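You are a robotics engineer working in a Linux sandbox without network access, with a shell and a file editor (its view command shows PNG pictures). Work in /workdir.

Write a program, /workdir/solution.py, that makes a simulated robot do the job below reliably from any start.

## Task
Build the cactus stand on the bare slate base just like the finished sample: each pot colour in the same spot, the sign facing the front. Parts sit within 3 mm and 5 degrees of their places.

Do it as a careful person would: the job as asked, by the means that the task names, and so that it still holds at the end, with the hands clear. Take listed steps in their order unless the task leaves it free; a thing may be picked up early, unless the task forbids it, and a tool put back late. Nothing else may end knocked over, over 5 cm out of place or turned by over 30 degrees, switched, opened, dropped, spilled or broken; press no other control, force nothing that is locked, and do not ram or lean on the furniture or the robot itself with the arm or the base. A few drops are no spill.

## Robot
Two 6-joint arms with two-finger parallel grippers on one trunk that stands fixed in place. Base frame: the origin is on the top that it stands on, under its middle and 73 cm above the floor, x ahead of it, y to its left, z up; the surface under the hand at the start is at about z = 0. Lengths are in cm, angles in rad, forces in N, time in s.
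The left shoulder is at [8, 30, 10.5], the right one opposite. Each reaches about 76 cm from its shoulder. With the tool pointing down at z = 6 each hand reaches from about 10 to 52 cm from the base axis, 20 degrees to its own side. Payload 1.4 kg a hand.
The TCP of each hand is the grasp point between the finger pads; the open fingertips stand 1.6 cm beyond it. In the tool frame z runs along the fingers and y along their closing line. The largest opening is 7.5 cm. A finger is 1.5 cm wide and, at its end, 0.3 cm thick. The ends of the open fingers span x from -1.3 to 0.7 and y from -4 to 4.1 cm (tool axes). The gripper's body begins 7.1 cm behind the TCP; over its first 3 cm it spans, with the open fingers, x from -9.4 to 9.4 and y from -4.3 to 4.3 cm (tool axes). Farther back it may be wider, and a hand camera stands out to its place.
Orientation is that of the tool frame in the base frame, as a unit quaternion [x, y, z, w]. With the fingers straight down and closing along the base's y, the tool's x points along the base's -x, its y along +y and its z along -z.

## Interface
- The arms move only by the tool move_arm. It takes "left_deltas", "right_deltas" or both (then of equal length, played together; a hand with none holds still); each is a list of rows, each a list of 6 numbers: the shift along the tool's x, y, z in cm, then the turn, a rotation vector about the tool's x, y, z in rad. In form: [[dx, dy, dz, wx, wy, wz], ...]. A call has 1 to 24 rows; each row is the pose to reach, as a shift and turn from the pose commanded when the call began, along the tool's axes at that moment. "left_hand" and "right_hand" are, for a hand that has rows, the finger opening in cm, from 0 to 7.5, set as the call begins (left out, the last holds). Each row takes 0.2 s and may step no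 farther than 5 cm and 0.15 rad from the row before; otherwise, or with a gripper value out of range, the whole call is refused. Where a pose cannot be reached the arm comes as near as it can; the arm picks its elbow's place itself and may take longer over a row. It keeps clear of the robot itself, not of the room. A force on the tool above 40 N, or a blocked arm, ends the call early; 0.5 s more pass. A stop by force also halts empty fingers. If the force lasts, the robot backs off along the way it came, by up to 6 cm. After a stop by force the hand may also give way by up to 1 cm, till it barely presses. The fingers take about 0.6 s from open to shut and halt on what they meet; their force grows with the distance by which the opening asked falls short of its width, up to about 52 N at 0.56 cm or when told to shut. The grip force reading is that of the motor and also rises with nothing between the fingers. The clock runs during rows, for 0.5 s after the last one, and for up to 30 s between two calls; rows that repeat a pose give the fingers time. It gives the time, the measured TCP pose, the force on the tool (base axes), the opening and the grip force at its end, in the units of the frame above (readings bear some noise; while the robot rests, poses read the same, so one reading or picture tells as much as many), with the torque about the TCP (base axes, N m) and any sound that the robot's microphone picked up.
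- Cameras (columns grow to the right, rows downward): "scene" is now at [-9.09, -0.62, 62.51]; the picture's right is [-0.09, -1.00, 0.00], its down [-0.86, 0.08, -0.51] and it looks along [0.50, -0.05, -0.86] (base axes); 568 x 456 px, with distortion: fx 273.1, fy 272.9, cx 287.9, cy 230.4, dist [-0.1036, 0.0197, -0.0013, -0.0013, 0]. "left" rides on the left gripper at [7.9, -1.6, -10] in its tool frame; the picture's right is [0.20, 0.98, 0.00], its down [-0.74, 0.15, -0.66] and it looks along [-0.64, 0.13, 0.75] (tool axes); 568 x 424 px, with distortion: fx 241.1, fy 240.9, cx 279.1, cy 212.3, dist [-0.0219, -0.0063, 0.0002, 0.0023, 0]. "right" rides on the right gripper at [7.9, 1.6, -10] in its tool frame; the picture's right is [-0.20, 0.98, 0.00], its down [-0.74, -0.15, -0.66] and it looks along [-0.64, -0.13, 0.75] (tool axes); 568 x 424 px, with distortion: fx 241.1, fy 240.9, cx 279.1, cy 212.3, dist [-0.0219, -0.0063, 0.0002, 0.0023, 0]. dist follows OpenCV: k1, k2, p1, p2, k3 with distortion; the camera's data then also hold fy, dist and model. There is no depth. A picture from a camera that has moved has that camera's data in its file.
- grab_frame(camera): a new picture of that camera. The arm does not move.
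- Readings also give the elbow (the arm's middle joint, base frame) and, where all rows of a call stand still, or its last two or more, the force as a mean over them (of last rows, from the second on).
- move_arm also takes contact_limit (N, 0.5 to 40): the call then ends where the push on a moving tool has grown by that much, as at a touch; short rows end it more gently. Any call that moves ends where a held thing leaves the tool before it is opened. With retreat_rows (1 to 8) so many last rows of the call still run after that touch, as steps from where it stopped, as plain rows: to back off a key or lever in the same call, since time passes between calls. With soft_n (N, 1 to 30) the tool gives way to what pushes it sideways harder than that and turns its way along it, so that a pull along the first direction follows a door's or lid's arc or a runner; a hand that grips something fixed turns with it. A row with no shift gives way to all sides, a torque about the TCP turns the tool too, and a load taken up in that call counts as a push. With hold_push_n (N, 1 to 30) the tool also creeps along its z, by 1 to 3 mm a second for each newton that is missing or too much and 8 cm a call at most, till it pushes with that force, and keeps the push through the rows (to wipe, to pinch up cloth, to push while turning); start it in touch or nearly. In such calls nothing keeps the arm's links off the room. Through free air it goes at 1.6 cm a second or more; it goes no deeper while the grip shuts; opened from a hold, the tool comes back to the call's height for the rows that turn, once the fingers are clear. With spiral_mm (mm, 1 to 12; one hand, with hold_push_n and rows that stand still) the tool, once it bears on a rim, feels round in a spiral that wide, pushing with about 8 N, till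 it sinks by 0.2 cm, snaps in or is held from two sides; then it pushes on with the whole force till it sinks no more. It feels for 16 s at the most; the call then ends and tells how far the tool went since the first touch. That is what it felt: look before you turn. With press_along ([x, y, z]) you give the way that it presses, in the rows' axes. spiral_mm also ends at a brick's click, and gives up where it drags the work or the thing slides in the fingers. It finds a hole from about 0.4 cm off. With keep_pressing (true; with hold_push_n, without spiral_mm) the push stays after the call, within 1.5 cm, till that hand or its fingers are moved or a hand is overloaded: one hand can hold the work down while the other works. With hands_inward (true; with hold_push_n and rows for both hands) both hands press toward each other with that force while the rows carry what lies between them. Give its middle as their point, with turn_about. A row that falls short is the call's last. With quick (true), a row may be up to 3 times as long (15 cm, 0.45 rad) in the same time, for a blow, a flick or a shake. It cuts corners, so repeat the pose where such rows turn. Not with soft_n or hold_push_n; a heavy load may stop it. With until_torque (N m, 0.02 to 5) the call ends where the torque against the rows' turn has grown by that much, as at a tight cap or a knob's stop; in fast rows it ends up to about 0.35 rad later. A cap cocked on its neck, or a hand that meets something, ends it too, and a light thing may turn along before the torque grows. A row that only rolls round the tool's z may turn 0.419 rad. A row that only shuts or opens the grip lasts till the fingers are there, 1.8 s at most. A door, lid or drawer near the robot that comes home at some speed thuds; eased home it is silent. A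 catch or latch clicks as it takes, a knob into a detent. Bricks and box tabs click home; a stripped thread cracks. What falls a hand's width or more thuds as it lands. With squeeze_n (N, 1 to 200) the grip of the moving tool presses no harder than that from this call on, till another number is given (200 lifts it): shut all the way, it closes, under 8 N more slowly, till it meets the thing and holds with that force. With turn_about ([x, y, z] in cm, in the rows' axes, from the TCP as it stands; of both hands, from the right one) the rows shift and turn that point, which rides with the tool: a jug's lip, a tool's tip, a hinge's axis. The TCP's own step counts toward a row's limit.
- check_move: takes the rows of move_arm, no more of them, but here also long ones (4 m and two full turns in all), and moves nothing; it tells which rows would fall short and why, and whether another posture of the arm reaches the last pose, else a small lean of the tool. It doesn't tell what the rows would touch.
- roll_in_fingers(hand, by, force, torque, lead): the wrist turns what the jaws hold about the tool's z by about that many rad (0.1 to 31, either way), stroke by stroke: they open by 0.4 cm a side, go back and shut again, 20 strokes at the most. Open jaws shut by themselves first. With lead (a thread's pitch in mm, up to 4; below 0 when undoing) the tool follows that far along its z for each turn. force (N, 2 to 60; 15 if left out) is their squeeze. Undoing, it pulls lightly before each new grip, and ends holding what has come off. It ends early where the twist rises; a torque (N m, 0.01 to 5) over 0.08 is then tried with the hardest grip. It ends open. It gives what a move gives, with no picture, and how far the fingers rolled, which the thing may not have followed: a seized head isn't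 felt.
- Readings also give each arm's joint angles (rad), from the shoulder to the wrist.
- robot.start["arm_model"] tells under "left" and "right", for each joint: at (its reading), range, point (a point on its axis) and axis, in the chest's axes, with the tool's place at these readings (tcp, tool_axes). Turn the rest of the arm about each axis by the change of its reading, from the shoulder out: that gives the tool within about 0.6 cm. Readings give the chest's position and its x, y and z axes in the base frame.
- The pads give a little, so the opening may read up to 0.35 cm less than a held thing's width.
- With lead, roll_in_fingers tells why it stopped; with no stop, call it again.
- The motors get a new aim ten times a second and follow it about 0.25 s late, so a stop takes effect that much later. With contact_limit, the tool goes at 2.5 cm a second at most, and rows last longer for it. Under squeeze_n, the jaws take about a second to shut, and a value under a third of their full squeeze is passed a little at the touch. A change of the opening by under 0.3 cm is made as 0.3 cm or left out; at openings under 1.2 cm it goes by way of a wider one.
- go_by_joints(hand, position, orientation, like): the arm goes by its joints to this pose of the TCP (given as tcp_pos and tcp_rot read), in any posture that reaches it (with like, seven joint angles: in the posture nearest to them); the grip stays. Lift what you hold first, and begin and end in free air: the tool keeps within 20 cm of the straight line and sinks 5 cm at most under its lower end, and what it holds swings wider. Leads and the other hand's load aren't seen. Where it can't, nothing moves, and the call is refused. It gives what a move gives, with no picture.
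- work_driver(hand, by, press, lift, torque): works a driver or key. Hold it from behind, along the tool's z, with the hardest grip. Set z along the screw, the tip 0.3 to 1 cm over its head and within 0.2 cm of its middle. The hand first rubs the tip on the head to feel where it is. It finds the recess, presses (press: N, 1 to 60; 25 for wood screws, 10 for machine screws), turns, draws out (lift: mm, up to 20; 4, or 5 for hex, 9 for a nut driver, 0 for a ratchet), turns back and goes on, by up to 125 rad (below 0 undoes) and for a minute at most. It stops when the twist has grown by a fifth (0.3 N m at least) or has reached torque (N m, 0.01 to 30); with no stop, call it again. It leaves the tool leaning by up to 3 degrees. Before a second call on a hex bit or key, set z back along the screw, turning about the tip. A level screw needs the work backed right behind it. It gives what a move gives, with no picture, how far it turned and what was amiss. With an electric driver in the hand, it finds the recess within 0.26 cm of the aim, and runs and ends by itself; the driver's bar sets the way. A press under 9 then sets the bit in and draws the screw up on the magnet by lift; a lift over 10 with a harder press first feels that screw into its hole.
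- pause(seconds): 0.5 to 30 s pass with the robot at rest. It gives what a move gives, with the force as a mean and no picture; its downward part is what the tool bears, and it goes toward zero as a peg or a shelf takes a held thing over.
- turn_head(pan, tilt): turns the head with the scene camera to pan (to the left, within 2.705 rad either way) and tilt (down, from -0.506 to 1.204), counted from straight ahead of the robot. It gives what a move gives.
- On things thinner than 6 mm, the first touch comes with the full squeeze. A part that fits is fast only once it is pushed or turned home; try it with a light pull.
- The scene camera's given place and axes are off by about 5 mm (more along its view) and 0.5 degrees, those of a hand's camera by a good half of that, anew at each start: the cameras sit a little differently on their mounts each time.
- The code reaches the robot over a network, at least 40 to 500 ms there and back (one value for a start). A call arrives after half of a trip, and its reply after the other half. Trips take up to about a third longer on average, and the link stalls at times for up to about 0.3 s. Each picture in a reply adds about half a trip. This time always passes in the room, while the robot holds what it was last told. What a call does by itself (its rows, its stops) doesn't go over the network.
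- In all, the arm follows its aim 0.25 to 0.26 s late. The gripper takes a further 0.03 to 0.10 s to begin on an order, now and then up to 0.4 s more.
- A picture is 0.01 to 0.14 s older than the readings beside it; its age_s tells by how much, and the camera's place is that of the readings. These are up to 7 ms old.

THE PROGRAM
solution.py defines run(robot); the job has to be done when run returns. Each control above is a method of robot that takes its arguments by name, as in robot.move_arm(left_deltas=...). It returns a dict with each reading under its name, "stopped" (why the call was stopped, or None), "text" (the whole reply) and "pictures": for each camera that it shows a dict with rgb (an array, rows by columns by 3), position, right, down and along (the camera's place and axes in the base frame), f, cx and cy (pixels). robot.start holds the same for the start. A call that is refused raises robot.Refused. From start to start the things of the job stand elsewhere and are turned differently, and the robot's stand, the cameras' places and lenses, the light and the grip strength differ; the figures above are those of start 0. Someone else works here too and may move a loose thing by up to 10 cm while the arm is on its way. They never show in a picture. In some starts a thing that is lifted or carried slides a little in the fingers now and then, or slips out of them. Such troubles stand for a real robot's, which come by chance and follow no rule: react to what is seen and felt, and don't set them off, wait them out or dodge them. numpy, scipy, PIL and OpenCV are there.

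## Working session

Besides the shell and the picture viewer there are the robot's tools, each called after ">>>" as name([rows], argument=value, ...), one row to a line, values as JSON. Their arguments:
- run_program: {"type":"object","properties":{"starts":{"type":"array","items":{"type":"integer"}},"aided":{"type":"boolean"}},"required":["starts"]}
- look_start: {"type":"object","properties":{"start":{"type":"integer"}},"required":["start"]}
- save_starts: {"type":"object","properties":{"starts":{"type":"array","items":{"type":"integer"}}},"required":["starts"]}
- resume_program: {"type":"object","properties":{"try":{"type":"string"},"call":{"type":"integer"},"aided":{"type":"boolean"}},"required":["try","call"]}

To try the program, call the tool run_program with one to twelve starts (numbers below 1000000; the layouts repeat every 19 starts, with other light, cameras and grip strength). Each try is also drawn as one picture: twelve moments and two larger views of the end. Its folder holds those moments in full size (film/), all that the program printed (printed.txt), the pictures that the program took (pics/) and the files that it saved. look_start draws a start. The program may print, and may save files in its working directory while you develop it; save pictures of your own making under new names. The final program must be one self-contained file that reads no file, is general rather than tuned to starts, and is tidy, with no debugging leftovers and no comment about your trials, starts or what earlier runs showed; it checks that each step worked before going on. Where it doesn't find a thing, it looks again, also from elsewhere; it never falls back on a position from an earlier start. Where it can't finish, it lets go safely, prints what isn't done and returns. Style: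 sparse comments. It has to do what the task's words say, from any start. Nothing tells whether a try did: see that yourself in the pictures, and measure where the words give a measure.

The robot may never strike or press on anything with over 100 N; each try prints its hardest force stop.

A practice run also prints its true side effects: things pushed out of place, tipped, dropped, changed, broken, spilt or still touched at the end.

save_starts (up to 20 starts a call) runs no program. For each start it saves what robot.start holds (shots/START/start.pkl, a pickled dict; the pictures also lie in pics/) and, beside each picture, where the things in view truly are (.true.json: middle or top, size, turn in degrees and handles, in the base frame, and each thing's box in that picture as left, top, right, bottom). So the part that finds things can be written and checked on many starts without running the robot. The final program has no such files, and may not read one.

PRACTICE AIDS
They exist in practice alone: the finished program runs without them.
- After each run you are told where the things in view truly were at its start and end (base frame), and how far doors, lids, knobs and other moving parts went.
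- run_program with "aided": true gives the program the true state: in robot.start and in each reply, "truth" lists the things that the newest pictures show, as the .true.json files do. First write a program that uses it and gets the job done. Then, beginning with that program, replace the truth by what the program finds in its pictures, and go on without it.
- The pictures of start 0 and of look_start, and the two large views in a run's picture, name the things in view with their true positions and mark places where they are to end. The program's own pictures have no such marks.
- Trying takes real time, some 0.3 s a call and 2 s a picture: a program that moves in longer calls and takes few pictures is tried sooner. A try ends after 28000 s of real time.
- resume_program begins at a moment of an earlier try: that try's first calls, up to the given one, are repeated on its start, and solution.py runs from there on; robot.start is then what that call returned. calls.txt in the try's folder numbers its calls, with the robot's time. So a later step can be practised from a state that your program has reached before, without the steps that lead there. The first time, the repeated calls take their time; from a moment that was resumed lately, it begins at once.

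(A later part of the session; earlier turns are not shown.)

```bash
cd /workdir && wc -l src/*.py
```

```text
    93 src/a_geom.py
   236 src/b_shapes.py
   310 src/c_vision.py
   121 src/c_visionz.py
   250 src/d_arm.py
   123 src/e_room.py
    56 src/f_calib.py
    21 src/g_note.py
   124 src/h_bench.py
   218 src/i_survey.py
   137 src/j_place.py
   490 src/k_job.py
  2179 total
```

```bash
cd /workdir && cat src/j_place.py
```

```text
# ---------------------------------------------------------------- putting a part in its place

class Placing:
    def __init__(self, job, arm, place, turn):
        self.job, self.arm, self.place, self.turn = job, arm, place, turn
        self.kind = KINDS[arm.load.shape]
        self.helped, self.doubt, self.tried = False, 1.0, []

    def seat(self, rise=0.0):
        return self.job.seat(self.place) @ flat_pose(0, 0, self.turn, rise)

    def goal(self, rise):
        """The tool's pose with the part so far above its seat."""
        return self.seat(rise) @ inv(self.arm.mount @ self.arm.load.T)

    def hover(self):
        """The tool's pose with the part above its seat and well before the next step."""
        return shifted(self.goal(0), self.job.base.T[:3, :3] @ self.kind.hover)

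    def entry(self, rise=0.0):
        return self.seat(rise) @ pose(self.kind.entry)

    def error(self):
        """Where the part's leading end is, from its seat."""
        return gap(self.entry(), self.job.held(self.arm).T @ pose(self.kind.entry))

    def look(self, doubt=0.1):
        job, arm = self.job, self.arm
        view = arm.picture()
        if not job.watch_stand(arm, doubt, view) and not job.watch_stand(arm, 1.0, arm.picture()):
            raise Trouble("the stand isn't where it was")
        if self.helped:
            self.doubt = 0.0 if job.watch_aside(arm, self.doubt, view) else 1.0

    def call_helper(self):
        """Has the other hand look on from the side, from another place each time."""
        job, arm = self.job, self.arm
        if arm.load.shape is not BOARD:
            self.helped |= job.turn_to(job.other(arm), [job.held(arm, 1), job.base], (19, 24, 30, 36), self.tried)
            self.doubt = 0.0 if self.helped and job.watch_aside(arm, 1.0, arm.picture()) else 1.0

    def above(self, rim, rise):
        """The pose from which the shoulder alone brings the part down onto a rim."""
        q = self.arm.solve(self.goal(rim), self.arm.q)[0]
        q[1] += rise / self.arm.levers(self.entry(rim)[:3, 3])[1]
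        return self.arm.tool_at(q)

    def tell(self, tag):  #DEBUG
        note(tag, self.arm, e=self.error() * [1, 1, 1, 57, 57, 57], f=self.arm.force)  #DEBUG

    def check_room(self):
        """A part that has shifted in the fingers may need the hand where there is no room for it."""
        arm = self.arm
        q, off = arm.solve(self.goal(0), arm.q)
        if off > 0.25 or distance(arm_points(arm, q, arm.width, None), self.job.obstacles()) < -0.15:
            raise Trouble(f"the {arm.load.name} has shifted in the fingers")

    def align(self, rim):
        arm, tolerance = self.arm, np.array(self.kind.put)
        self.check_room()
        arm.glide(self.above(rim, 0.35), 0.7)
        for _ in range(3):
            self.look()
            self.check_room()
            if self.error()[2] > rim + 1.1:
                arm.glide(shifted(arm.tool, 0.6 * EZ), 0.4)
                arm.glide(self.hover(), 0.7)
                return False
            if arm.settle(self.above(rim, 0.25), self.entry(rim), 1.3 * tolerance, 0) < 1:
                return True
            left = arm.settle(self.above(rim, 0.25), self.entry(rim), tolerance)
        return left < 4

    def tap(self, rim):
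        """Lets the part down onto a rim, ever more firmly; true if it goes past."""
        arm, point = self.arm, self.entry(rim)[:3, 3]
        q = arm.motor.copy()
        q[1] -= (self.error()[2] - rim + 0.15 * (self.kind.shape is POT)) / arm.levers(point)[1]
        for forces in [f for f in ((0, 1.5), (3, 4), (5.5, 7)) if f[1] <= self.kind.firm]:
            arm.send([q + arm.bearing(point, force) for force in forces])
            self.tell("tap")  #DEBUG
            if self.error()[2] < rim - 0.22 - 0.025 * forces[1]:
                return True
        return False

    def press(self):
        """Pushes the part home; true if it is seen to sit there."""
        arm, kind, point = self.arm, self.kind, self.entry()[:3, 3]
        for force, slack in ((0.45 * kind.firm, 0.2), (kind.firm, min(0.4, 0.45 * kind.rims[-1]))):
            path = arm.line(self.goal(0), pace=0.3)
            if path is None:
                return False
            arm.send([q + arm.bearing(point, f) for q, f in zip(path, np.linspace(1, force, len(path)))])
            self.look()
            self.tell("press")  #DEBUG
            e = self.error()
            if e[2] + np.abs(e[3:5]) @ kind.reach < slack:
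                return True
        return False

    def rise_to(self, height):
        if self.error()[2] < height - 0.25:
            self.arm.glide(shifted(self.arm.tool, (height - self.error()[2]) * EZ), 0.4)

    def insert(self):
        rims = self.kind.rims
        for attempt in range(12):
            self.rise_to(rims[0] + 0.35)
            if attempt % 4 == 0:
                self.call_helper()
            if not attempt:  #DEBUG
                snapshot(self.job, "hover", P=self)  #DEBUG
            aligned = self.align(rims[0])
            self.tell("aligned")  #DEBUG
            past = aligned and self.tap(rims[0])
            if past and len(rims) > 1:
                rims = rims[1:]
            elif past and self.press():
                return
            else:
                rims = [rim for rim in self.kind.rims if self.error()[2] > rim - 0.45] or self.kind.rims[-1:]
        raise Trouble(f"the {self.arm.load.name} doesn't go in")

    def run(self):
        job, arm = self.job, self.arm
        job.attempt = (arm, self.goal(0))
        job.travel(arm, arm.solve(self.hover())[0])
        self.look(1.0)
        try:
            self.insert()
        except Trouble:
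            self.rise_to(self.kind.lift)
            raise
        job.let_go(arm, self.seat(), self.place)
        job.confirm([self.place], arm)
```

```bash
cd /workdir && cat src/k_job.py
```

```text
# ---------------------------------------------------------------- taking and placing

class Kind:
    """How a kind of part is held and put in place."""

    def __init__(self, shape, across, width, opening, tip, leans, rims, entry, reach, take, put, squeeze):
        self.shape, self.across, self.width, self.opening, self.tip = shape, across, width, opening, np.array(tip)
        self.leans, self.rims, self.entry, self.reach = leans, rims, np.array(entry, float), np.array(reach)
        self.take, self.put, self.squeeze, self.lift = take, put, squeeze, rims[0] + 0.6
        self.room, self.firm = (0.7, 4) if shape is POT else (1.2, 9)
        self.hover = np.array({BOARD: (-1.3, 0, 1.2), POT: (-0.8, 0, 1.5)}.get(shape, (0, 0, 1.5))) + rims[0] * EZ
        self.edge_on = width < 1

    def grasps(self):
        """Poses of the tool in the part's frame, each with a cost and an opening, the best first."""
        spots = {BOARD: [(cost + tight, y * EY, self.opening - 0.5 * tight) for tight in (0, 1.8)
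                         for cost, y in ((0, 0), (1.1, 1.8), (1.1, -1.8), (7, 4.5), (7, -4.5))],
                 SIGN: [(0.6 * abs(y), y * EY, self.opening) for y in (0, 2, -2, 4, -4)],
                 POT: [(0, 0.22 * EZ, self.opening), (2, (0.3, 0, 0.15), 3.0), (2, (-0.3, 0, 0.1), 3.0)]}
        found = []
        for rank, lean in enumerate(np.array(self.leans) * DEG):
            for yaw in (0,) if self.across == 1 else (np.pi / 2, -np.pi / 2):
                axes = tool_axes(yaw, lean)
                for cost, aside, opening in spots.get(self.shape, [(0, 0, self.opening)]):
                    tip = self.tip + aside + 0.55 * abs(np.sin(lean)) * (self.shape is not POT) * EZ
                    found.append((cost + 0.3 * min(rank, 7), pose(tip - 1.6 * axes[:, 2], axes), opening))
        return sorted(found, key=lambda f: f[0])

    def fills(self, opening):
        return -0.25 < opening - self.width < 0.2

    def held(self, load, loose, depth):
        """How well a load's pose is known: tightly along the closing line, to depth along the line of sight."""
        axis, pinch = np.arange(3) == self.across, self.tip + 0.6 * EZ
        shift, turn = (0.02, 0.2) if self.edge_on else (0.05, 1.0)
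        cov = np.linalg.inv(spread(np.where(axis, shift, 0.12 * loose), np.where(axis, 1.5 * loose, turn)))
        sight = unit((pinch - inv(load.T)[:3, 3]) * ~axis)
        cov[:3, :3] += (depth ** 2 - (0.12 * loose) ** 2) * np.outer(sight, sight)
        lever = np.eye(6)
        lever[:3, 3:] = np.cross(np.eye(3), pinch)
        return np.linalg.inv(lever @ cov @ lever.T)

    def pinched(self, within):
        """The part's pose in the tool's frame once the fingers have centred and squared it."""
        closing = within[:3, self.across] * np.sign(within[1, self.across])
        tip = apply(within, self.tip)
        return pose(tip * [1, 0, 1], rot(np.cross(closing, EY))) @ pose(-tip) @ within


KINDS = {
    PANEL: Kind(PANEL, 1, 0.4, 2.4, (0.6, 0, 3.4), (20, 27, 13, 34, 41), [TONGUE], (0, 0, -TONGUE), (0, 3),
                (0.25, 0.1, 0.25, 1.2, 1.5, 1.2), (0.045, 0.04, 0.15, 1.2, 0.7, 0.4), 200),
    BOARD: Kind(BOARD, 0, 3.0, 4.6, (0, 0, 0.14), (14, 20, 7, 26, 0, 33, -8, 40, 47), [TAB], (0, 0, 0), (5, 0),
                (0.2, 0.3, 0.06, 1.5, 1.0, 2.0), (0.05, 0.04, 0.15, 0.7, 1.2, 0.35), 200),
    SIGN: Kind(SIGN, 0, 0.4, 2.0, (0, 0, 1.1), (20, 26, 14, 32, 38, 46), [FORK + NOTCH, FORK], (0, 0, 0), (5, 0),
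               (0.1, 0.25, 0.15, 1.2, 1.2, 1.2), (0.05, 0.04, 0.15, 0.7, 1.2, 0.35), 200),
    POT: Kind(POT, 1, 2.0, 3.8, (0, 0, 1.2), (24, 19, 29, 14, 35, 8, 42, 0, 47, -8, -16, -27), [POCKET], (0, 0, 0),
              (0, 0), (0.1, 0.12, 0.12, 1.5, 1.5, 6), (0.06, 0.06, 0.12, 1.5, 1.5, 6), 20),
}


Plan = collections.namedtuple("Plan", "cost arm grasp opening start turn")


def backed(T, span, back=1.0):
    """The tool's pose drawn up and back by span."""
    return shifted(T, span * unit(EZ - back * (T[:3, 2] - T[2, 2] * EZ) / (1 - T[2, 2])))


class Job(Survey):
    def __init__(self, robot):
        super().__init__(robot)
        self.failed, self.attempt, self.workplace = [], None, None

    def seat(self, place):
        """Where the part for this place belongs, by the parts that bear it."""
        what, *at = place
        if what == "panel":
            return nudge(self.base.T, [SLOT_X, at[0] * SLOT_Y, BASE_TOP, 0, 0, 0])
        if what == "pot":
            board = self.built["board", at[0]].T
            side = at[1] * np.sign(board[:3, 1] @ self.base.T[:3, 1])
            return pose(apply(board, (0, side * POCKET_Y, BOARD_TOP - POCKET)), self.base.T[:3, :3])
        x, z, up = (STEP_X[at[0]], STEP_Z[at[0]], TAB) if what == "board" else \
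            (POST_X, POST_Z - FORK - NOTCH, FORK + NOTCH)
        left, right = (apply(self.built["panel", side].T, (x, 0, z + up)) for side in (1, -1))
        upright = self.base.T[:3, 2]
        ahead = unit(np.cross(left - right, upright))
        return pose((left + right) / 2 - up * upright, frame(ahead, np.cross(upright, ahead), upright))

    def stance(self, arm, goal, part, opening):
        """Cost of taking or leaving a part with the tool at goal; infinite if it can't be done."""
        kind, q, worst = KINDS[part.shape], None, 9
        cost = 0.02 * max(0, np.linalg.norm(goal[:2, 3] - arm.points[0, :2]) - 35)
        for T in (T for a, T in self.failed if a is arm):
            cost += 3 * np.exp(-np.sum((gap(goal, T) * [1, 1, 1, 6, 6, 6]) ** 2) / 8)
        for rise in (0, kind.lift):
            q, off = arm.solve(shifted(goal, rise * EZ), q)
            own = own_room(arm, q, opening)
            if off > 0.05 or own < 0.05:
                return np.inf
            spare = np.minimum(q - arm.limits[:, 0], arm.limits[:, 1] - q)
            cost += 1.5 * (np.maximum(0, 1 - spare / 0.15) ** 2).sum() + 2 * max(0, 1 - q[2] / 0.8)
            cost += max(0, 1 - own / 2.5) ** 2 + 4 * max(0, 1 - own) ** 2
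            worst = min(worst, distance(arm_points(arm, q, opening, None), self.obstacles(part)))
        return np.inf if worst < 0.15 else cost + 4 * max(0, 1 - worst / kind.room) ** 2

    def stand_off(self, arm, goal, span, opening):
        """Joint angles that put the hand about span away from a pose, with room round it."""
        found = []
        for rank, (part, back) in enumerate(itertools.product((1, 0.7, 0.45), (1, 0, -0.6))):
            q, off = arm.solve(backed(goal, part * span, back))
            if off < 0.25 * span:
                room = clearance(arm, q, self.obstacles(), opening)
                found.append((min(room, 0.1 * span) - 0.02 * rank, q))
        room, q = max(found, key=lambda f: f[0], default=(-1, None))
        if room < -0.1:
            raise Blocked(f"no room for the {arm.name} hand")
        return q

    def plan(self, part, start, seat, limit=np.inf):
        """The best way to bring a part from one pose to another; None if each costs more than limit."""
        def cheapest(T, turns, price, budget):
            found = (np.inf, 0)
            for turn in sorted(turns, key=abs):
                if price * abs(turn) < min(budget, found[0]):
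                    cost = self.stance(arm, T @ flat_pose(0, 0, turn) @ grasp, part, opening)
                    found = min(found, (cost + price * abs(turn), turn))
            return found

        best, pot = None, part.shape is POT
        for (cost, grasp, opening), arm in itertools.product(KINDS[part.shape].grasps(), self.arms):
            if pot:
                away = start[:3, 3] - arm.points[0]
                start = flat_pose(*start[:2, 3], np.arctan2(away[1], away[0]), start[2, 3])
            turns = np.arange(-120, 121, 10) * DEG if pot else [0, np.pi] if part.shape is BOARD else [0]
            ends = [0] if not pot else turns[::2] if seat[2, 3] < 1 else np.arange(-30, 31, 15) * DEG
            put, turn = cheapest(seat, ends, 1.0, limit - cost)
            if cost + put >= limit:
                continue
            take, spin = cheapest(start, turns, 0.5 * pot, limit - cost - put)
            if cost + put + take < limit:
                limit = cost + put + take
                best = Plan(limit, arm, grasp, opening, start @ flat_pose(0, 0, spin), turn)
        return best

    def watch_part(self, arm, part, doubt, need=None):
        """Finds a loose part near where it should be; doubt is 1 for a first look."""
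        view = arm.picture()
        before, others = part.T.copy(), [arm.fingers()] + [b for b in self.things.values() if b is not part]
        turn = 0.01 if part.shape is POT else 0.3 + 3 * doubt
        tilt = 0.1 if part.shape is POT else 0.5
        lean = 0.5 + 1.5 * doubt if part.shape is PANEL else tilt
        along = 0.1 + (0.15 if part.shape is SIGN and part.studied else 0.6) * doubt
        info = spread([0.1 + 0.6 * doubt, along, 0.1 + 0.15 * doubt], [lean, tilt, turn])
        need = need or (0.4 if KINDS[part.shape].edge_on else 0.5)
        score = search(view, [part], others, info, False, need + 0.25, *((6, 40) if doubt > 0.5 else (1, 14)))
        note("part " + part.name, arm, view, [part], score=score, d=gap(before, part.T) * [1, 1, 1, 57, 57, 57], n=part.shown)  #DEBUG
        if score < need:
            part.T = before
        return score >= need

    def study(self, part, *mates):
        """Looks at a part from where its pose shows best; its mates stand fixed to it."""
        tried, before = [], part.T
        for _ in range(3):
            arm = self.look_over([part], (20, 26), tried)
            part.studied = bool(arm) and self.watch_part(arm, part, 1.0, 0.6)
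            if part.studied:
                shift = flat_pose(*part.T[:2, 3], yaw_of(part.T)) @ inv(flat_pose(*before[:2, 3], yaw_of(before)))
                for b in mates:
                    b.T, b.studied = shift @ b.T, True
                return

    def take(self, part, plan):
        kind, arm, grasp, part.T = KINDS[part.shape], plan.arm, plan.grasp, plan.start
        self.attempt = (arm, part.T @ grasp)
        for span, doubt in ((7.0, 0.45 if part.studied and kind.edge_on else 1.0), (2.5, 0.15)):
            self.travel(arm, self.stand_off(arm, part.T @ grasp, span, plan.opening), 0.3 * span - 0.25, plan.opening)
            if not self.watch_part(arm, part, doubt):
                part.tint, part.studied, part.missed = None, False, part.missed + 1
                self.empty.append((part.shape, part.T))
                raise Trouble(f"the {part.name} isn't where it was")
        tip = pose(apply(part.T, kind.tip), part.T[:3, :3])
        for span in (1.4, 0.3) if plan.opening < kind.opening else (0.3,):
            arm.glide(backed(part.T @ grasp, span + 0.1), 0.8)
            arm.settle(backed(part.T @ grasp, span), tip, np.array(kind.take) * [1, 1, 3, 1, 1, 1], 4)
            self.watch_part(arm, part, 0.05)
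        if arm.settle(part.T @ grasp, tip, kind.take) > 3.5:
            raise Trouble(f"the fingers don't get round the {part.name}")
        within = inv(arm.tool) @ part.T
        arm.grip(0, squeeze_n=kind.squeeze)
        note("grip", arm, w=arm.width, e=gap(inv(grasp), within) * [1, 1, 1, 57, 57, 57], f=arm.force)  #DEBUG
        if not kind.fills(arm.width):
            arm.grip(plan.opening)
            arm.glide(backed(arm.tool, 2.5))
            raise Trouble(f"the {part.name} wasn't gripped")
        del self.things[part.name]
        arm.load = Body(part.shape, inv(arm.mount) @ kind.pinched(within), rides=True, name=part.name)
        arm.load.tint, arm.taken = part.tint, (part.T, arm.load.T)
        arm.glide(shifted(arm.tool, kind.lift * EZ), 0.5)
        self.watch_load(arm, arm.picture())

    def watch_load(self, arm, view):
        """Finds the part in the fingers, as far as the hand's own camera can tell."""
        load, kind = arm.load, KINDS[arm.load.shape]
        if not kind.fills(arm.width):
            raise Trouble(f"the {load.name} has slipped out")
        before = inv(arm.mount) @ kind.pinched(arm.mount @ load.T)
        others, best = [arm.fingers()] + list(self.things.values()), (0.4, before)
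        for loose, tries, bar in ((0.1, 0, 0),) if kind.edge_on else ((1, 0, 0), (5, 5, 0.12)):
            if best[0] < 0.72:
                load.T = before.copy()
                info = kind.held(load, loose, 0.02 if load.shape is POT else 0.12 * loose)
                score = search(view, [load], others, info, False, 0.72, tries, 40)
                best = max(best, (score - bar, load.T), key=lambda b: b[0])
        load.T = best[1]
        note("load", arm, view, [load], score=best[0], loose=loose, d=gap(before, load.T) * [1, 1, 1, 57, 57, 57], n=load.shown, w=arm.width)  #DEBUG

    def frame_parts(self):
        return [self.base] + [b for b in self.built.values() if b.shape is not POT]

    def find_stand(self, view, hiders, doubt):
        """Moves the view to where it must be to show the stand so."""
        told, parts = view.T.copy(), self.frame_parts()
        others = hiders + [b for b in self.things.values() if b not in parts]
        info = spread(0.12 + 0.4 * doubt, 0.3 + 0.7 * doubt)
        score = search(view, parts, others, info, True, 0.75, 5, 32 if doubt > 0.5 else 14)
        if score > 0.55:
            for b in parts[1:]:
                b.info = spread(0.02, [0.6 if b.shape is PANEL else 0.1, 0.1, 0.15]) if b.shape is not BOARD else \
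                    spread([0.03, 0.05, 0.02], 0.2)
            fit(view, parts, others, info, (4, 3, 2), told)
            for b in parts:
                b.info = None
        self.score = score  #DEBUG
        return score > 0.55

    def watch_stand(self, arm, doubt, view):
        """Finds the stand, and the part in the hand, in one picture."""
        if arm.load:
            self.watch_load(arm, view)
        told = arm.tool @ arm.mount
        before = self.base.T  #DEBUG
        view.T = told.copy()
        found = self.find_stand(view, [arm.fingers()] + [arm.load] * bool(arm.load), doubt)
        if found:
            shift = told @ inv(view.T)
            for b in [self.base, *self.built.values()]:
                b.T = shift @ b.T
        view.T = told
        note("stand", arm, view, self.frame_parts(), score=self.score, d=gap(before, self.base.T) * [1, 1, 1, 57, 57, 57], sd=np.sqrt(np.diag(view.cov))[:3],  #DEBUG
             lean=[gap(self.base.T, b.T)[3] / DEG for b in self.frame_parts() if b.shape is PANEL])  #DEBUG
        return found

    def held(self, arm, doubt=0.0):
        """The part in the hand as a thing in the room; doubt is 1 until it has been seen from the side."""
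        load, kind = arm.load, KINDS[arm.load.shape]
        info = kind.held(load, 1 + 0.7 * doubt, 0.15 + 0.45 * doubt) if kind.edge_on else \
            kind.held(load, 0.4, 0.12 + 0.25 * doubt)
        return Body(load.shape, arm.tool @ arm.mount @ load.T, info, name=load.name)

    def agreement(self, arm, own, T):
        """How well the hand's own picture bears out a pose of its load."""
        load = Body(arm.load.shape, T, rides=True)
        load.info, others = KINDS[load.shape].held(load, 0.1, 0.02), [arm.fingers()] + list(self.things.values())
        fit(own, [load], others, None, (3, 2))
        return match(own, [load], others)

    def watch_aside(self, arm, doubt, own):
        """The other hand's camera tells how far the part is from this hand's camera."""
        helper, part = self.other(arm), self.held(arm, doubt)
        view, hiders = helper.picture(), [helper.fingers(), arm.as_body()]
        if not self.find_stand(view, hiders + [part], 1.0):
            note("aside fails", helper, view, [part] + self.frame_parts(), s2=self.score)  #DEBUG
            return False
        before, info, others = part.T, part.info, hiders + list(self.things.values())
        to_camera, edge_on, sign = inv(arm.tool @ arm.mount), KINDS[part.shape].edge_on, part.shape is SIGN
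        part.covered = 5.3 * sign
        starts, found = [(0, 0)] * edge_on + [(0, 8 if doubt else 3)], []
        for along, tries in starts + [(y, 3) for y in (1.3, -1.3, 2.6, -2.6) if doubt and sign]:
            part.T = before @ pose(along * EY)
            score = search(view, [part], others, info, False, 0.85 - 0.1 * sign, tries) + 0.05 * sign
            backing = self.agreement(arm, own, to_camera @ part.T) if edge_on else 0
            found.append((score + 0.6 * backing - 0.03 * abs(along), score, part.T))
        _, score, part.T = max(found, key=lambda f: f[0])
        note("aside", helper, view, [part] + self.frame_parts(), score=score, all=[f[0] for f in found], s2=self.score, d=gap(before, part.T) * [1, 1, 1, 57, 57, 57], sd=np.sqrt(np.diag(part.cov))[:3], n=part.shown)  #DEBUG
        if score > 0.55:
            arm.load.T = to_camera @ part.T
        return score > 0.55

    def lower(self, arm, T):
        """Sets the part in the hand down at a pose on the table, or back into its slot."""
        def goal(rise):
            return shifted(T @ inv(arm.mount @ arm.load.T), rise * EZ)

        kind = KINDS[arm.load.shape]
        self.travel(arm, arm.solve(goal(kind.lift + 1))[0], 1.0)
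        self.watch_load(arm, arm.picture())
        if arm.line(goal(0)) is None:
            arm.load.T = arm.taken[1]
        rise, tolerance = (kind.lift, kind.put) if kind.edge_on else (0.35, (0.4, 0.4, 0.2, 1.5, 1.5, 5))
        arm.glide(goal(rise + 0.15), 0.6)
        arm.settle(goal(rise), T, tolerance, 3)
        arm.send([q + arm.bearing(T[:3, 3], 1.5) for q in arm.line(goal(0), pace=0.2) or [arm.q]])
        self.let_go(arm, T)

    def let_go(self, arm, T, place=None):
        part = self.things[arm.load.name] = Body(arm.load.shape, T, name=arm.load.name)
        part.tint = arm.load.tint
        if place:
            self.built[place] = part
        arm.send([arm.motor - 0.7 * (part.shape is POT) * arm.bearing(T[:3, 3], 0)])
        arm.grip(KINDS[part.shape].width + 1.2)
        arm.load = None
        arm.glide(backed(arm.tool, 1.0), 0.5)
        self.travel(arm, self.stand_off(arm, arm.tool, 3.0, arm.width), 0.3)

    def put_back(self, arm):
        origin, within = arm.taken
        if KINDS[arm.load.shape].edge_on:
            arm.load.T = within
        self.lower(arm, origin)

    def relay(self, part, place):
        """Moves a part to a spot from which it can be brought to its place."""
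        points = load_points(part.shape)
        spots = [flat_pose(x, y, yaw) for x in np.arange(18, 40, 3.0) for y in np.arange(-36, 18, 3.0)
                 for yaw in ((0,) if part.shape is POT else (0, 0.7, -0.7))]
        spots = [T for T in spots if self.workplace.find_simplex(apply(T, points)[:, :2]).min() >= 0 and
                 distance(np.c_[apply(T, points), np.zeros(len(points))], self.obstacles(part)) > 2.5]
        spots.sort(key=lambda T: apart(T, part.T) + apart(T, self.base.T) - T[0, 3])
        spots = (T for T in spots[:40:2] if self.plan(part, T, self.seat(place), 3))
        plans = [(self.plan(part, part.T, T), T) for T in itertools.islice(spots, 3)]
        plans = sorted((p for p in plans if p[0]), key=lambda p: p[0].cost)
        if not plans or KINDS[part.shape].edge_on:
            raise Trouble(f"no way to take the {part.name}")
        plan, T = plans[0]
        note(f"relay {part.name}", plan.arm, cost=plan.cost, opening=plan.opening, z=plan.grasp[:3, 2], to=T[:2, 3])  #DEBUG
        self.take(part, plan)
        self.lower(plan.arm, T @ flat_pose(0, 0, plan.turn))

    def candidates(self, place):
        """The parts that would do for a place, in the order to try them."""
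        def effort(board):
            plan = self.plan(board, board.T, self.seat(("board", 2)))
            return plan.cost if plan else 99

        if place[0] == "pot":
            return [self.pot_for(place)]
        if place[0] == "board":
            boards = self.loose(BOARD)
            return sorted(boards, key=effort, reverse=True) if len(boards) > 1 else boards
        return sorted(self.loose(PANEL if place[0] == "panel" else SIGN), key=lambda b: -b.T[1, 3])

    def fetch(self, place):
        """Takes a part for the place; gives the arm, and the turn that the part is to have there."""
        for attempt in range(7):
            parts = self.candidates(place)
            if not parts:
                raise Trouble(f"no {place[0]} can be found")
            try:
                if KINDS[parts[0].shape].edge_on and not parts[0].studied:
                    self.study(parts[0])
                for part in parts:
                    plan = self.plan(part, part.T, self.seat(place), 7 if part.shape in (POT, BOARD) else np.inf)
                    if plan:
                        note(f"plan {place} {part.name}", plan.arm, cost=plan.cost, lean=np.arccos(-plan.grasp[2, 2]) / DEG, turn=plan.turn / DEG)  #DEBUG
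                        self.take(part, plan)
                        return plan.arm, plan.turn
                if attempt and parts[0].studied or attempt > 1:
                    self.relay(parts[0], place)
                else:
                    self.study(parts[0])
            except Blocked:
                note("BLOCKED")  #DEBUG
                if any(arm.load for arm in self.arms):
                    raise
                self.failed.append(self.attempt)
        raise Trouble(f"no way to bring a {place[0]}")

    def seen_seated(self, arm, places, doubted):
        """Those of the places whose parts this hand's camera shows sitting in them."""
        view, good = arm.picture(), []
        for place in places if self.watch_stand(arm, 0.6, view) else ():
            part = self.built[place]
            if part.shape in (POT, SIGN):
                part.T = self.seat(place)
            seen = Body(part.shape, part.T.copy(), name=part.name)
            others = [arm.fingers()] + [b for b in self.things.values() if b is not part]
            turns = {POT: (2, 2, 0.01), SIGN: (2, 0.2, 1)}.get(part.shape, (2, 2, 1))
            score = search(view, [seen], others, spread(0.15, turns), False, 0.75, 2, 14)
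            off = gap(part.T, seen.T)
            if score > (0.67 if doubted and part.shape is POT else 0.55) and \
                    np.linalg.norm(off[:3] / [0.55, 0.55, 0.32]) < 1 and np.linalg.norm(off[3:]) < 4 * DEG:
                good.append(place)
            note("placed " + part.name, arm, view, [seen], ok=place in good, score=score, d=off * [1, 1, 1, 57, 57, 57], n=seen.shown)  #DEBUG
        return good

    def confirm(self, places, arm=None):
        """Looks, from several sides if need be, whether parts sit in their places; any that doesn't is loose again."""
        tried = []
        for looks in range(4):
            arm = arm or self.look_over([self.built[place] for place in places], (20, 25, 30), tried)
            if not arm:
                break
            good = self.seen_seated(arm, places, looks > 0)
            places, arm = [place for place in places if place not in good], None
            if not places:
                return
        names = [self.built.pop(place).name for place in places]
        raise Trouble(f"not seen in its place: {', '.join(names)}")

    def recover(self):
        """Frees the hands after a step that failed, and looks over the table again."""
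        for arm in self.arms:
            load = arm.load
            if load and not KINDS[load.shape].fills(arm.width):
                arm.load = None
                if KINDS[load.shape].edge_on:
                    self.things[load.name] = Body(load.shape, arm.taken[0], name=load.name)
            elif load and not KINDS[load.shape].edge_on:
                self.put_back(arm)
        self.survey("base", "boards", "pots")

    def fill(self, place):
        for attempt in range(8):
            try:
                if attempt:
                    self.recover()
                if place in self.built:
                    return self.confirm([place])
                arm, turn = next(((arm, 0) for arm in self.arms if arm.load), None) or self.fetch(place)
                return Placing(self, arm, place, turn).run()
            except (Trouble, self.robot.Refused) as trouble:
                note(f"TROUBLE {trouble}")  #DEBUG
                snapshot(self, "trouble")  #DEBUG
                print(f"{describe(place)}: {trouble}")
                self.failed += [self.attempt] * bool(self.attempt)
                self.attempt = None
        raise Trouble(f"the {describe(place)} couldn't be put in its place")

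    def calibrate_arms(self):
        for arm in self.arms:
            self.find("base")
            if arm not in self.calibrated:
                if not (self.calibrate(arm) and self.base_stayed()):
                    del self.things["base"]
                    raise Trouble(f"the {arm.name} hand's camera doesn't find the base where it was")
                self.calibrated.append(arm)

    def prepare(self):
        for step in (self.clear_view, lambda: self.find("base", "rack", "sample"), self.calibrate_arms,
                     lambda: self.find("holder", "boards"), self.read_sample, self.inspect_pots,
                     lambda: self.study(*self.racked), lambda: self.study(self.things["sign"], self.things["holder"])):
            for left in (3, 2, 1, 0):
                try:
                    step()
                    break
                except (Trouble, self.robot.Refused) as trouble:
                    if not left:
                        raise
                    note(f"TROUBLE {trouble}")  #DEBUG
                    print(f"Trying again: {trouble}")
        corners = np.vstack([apply(b.T, b.shape.corners)[:, :2] for b in self.things.values()])
        self.workplace = Delaunay(corners)

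    def build(self):
        for _ in range(3):
            for place in PLACES:
                if place not in self.built:
                    snapshot(self, "_".join(map(str, place)))  #DEBUG
                    self.fill(place)
            snapshot(self, "end")  #DEBUG
            try:
                return self.confirm(POT_PLACES + [("sign",)])
            except Trouble as trouble:
                print(trouble)

    def finish(self):
        """Puts back what is still held, parks the arms and tells what isn't done."""
        for arm in sorted(self.arms, key=lambda arm: not arm.load) * 3:
            with contextlib.suppress(Trouble, self.robot.Refused):
                if arm.load and KINDS[arm.load.shape].fills(arm.width):
                    self.put_back(arm)
                self.park(arm)
        missing = [describe(place) for place in PLACES if place not in self.built]
        print(f"Not done: {', '.join(missing)}." if missing else "The stand is built.")
```

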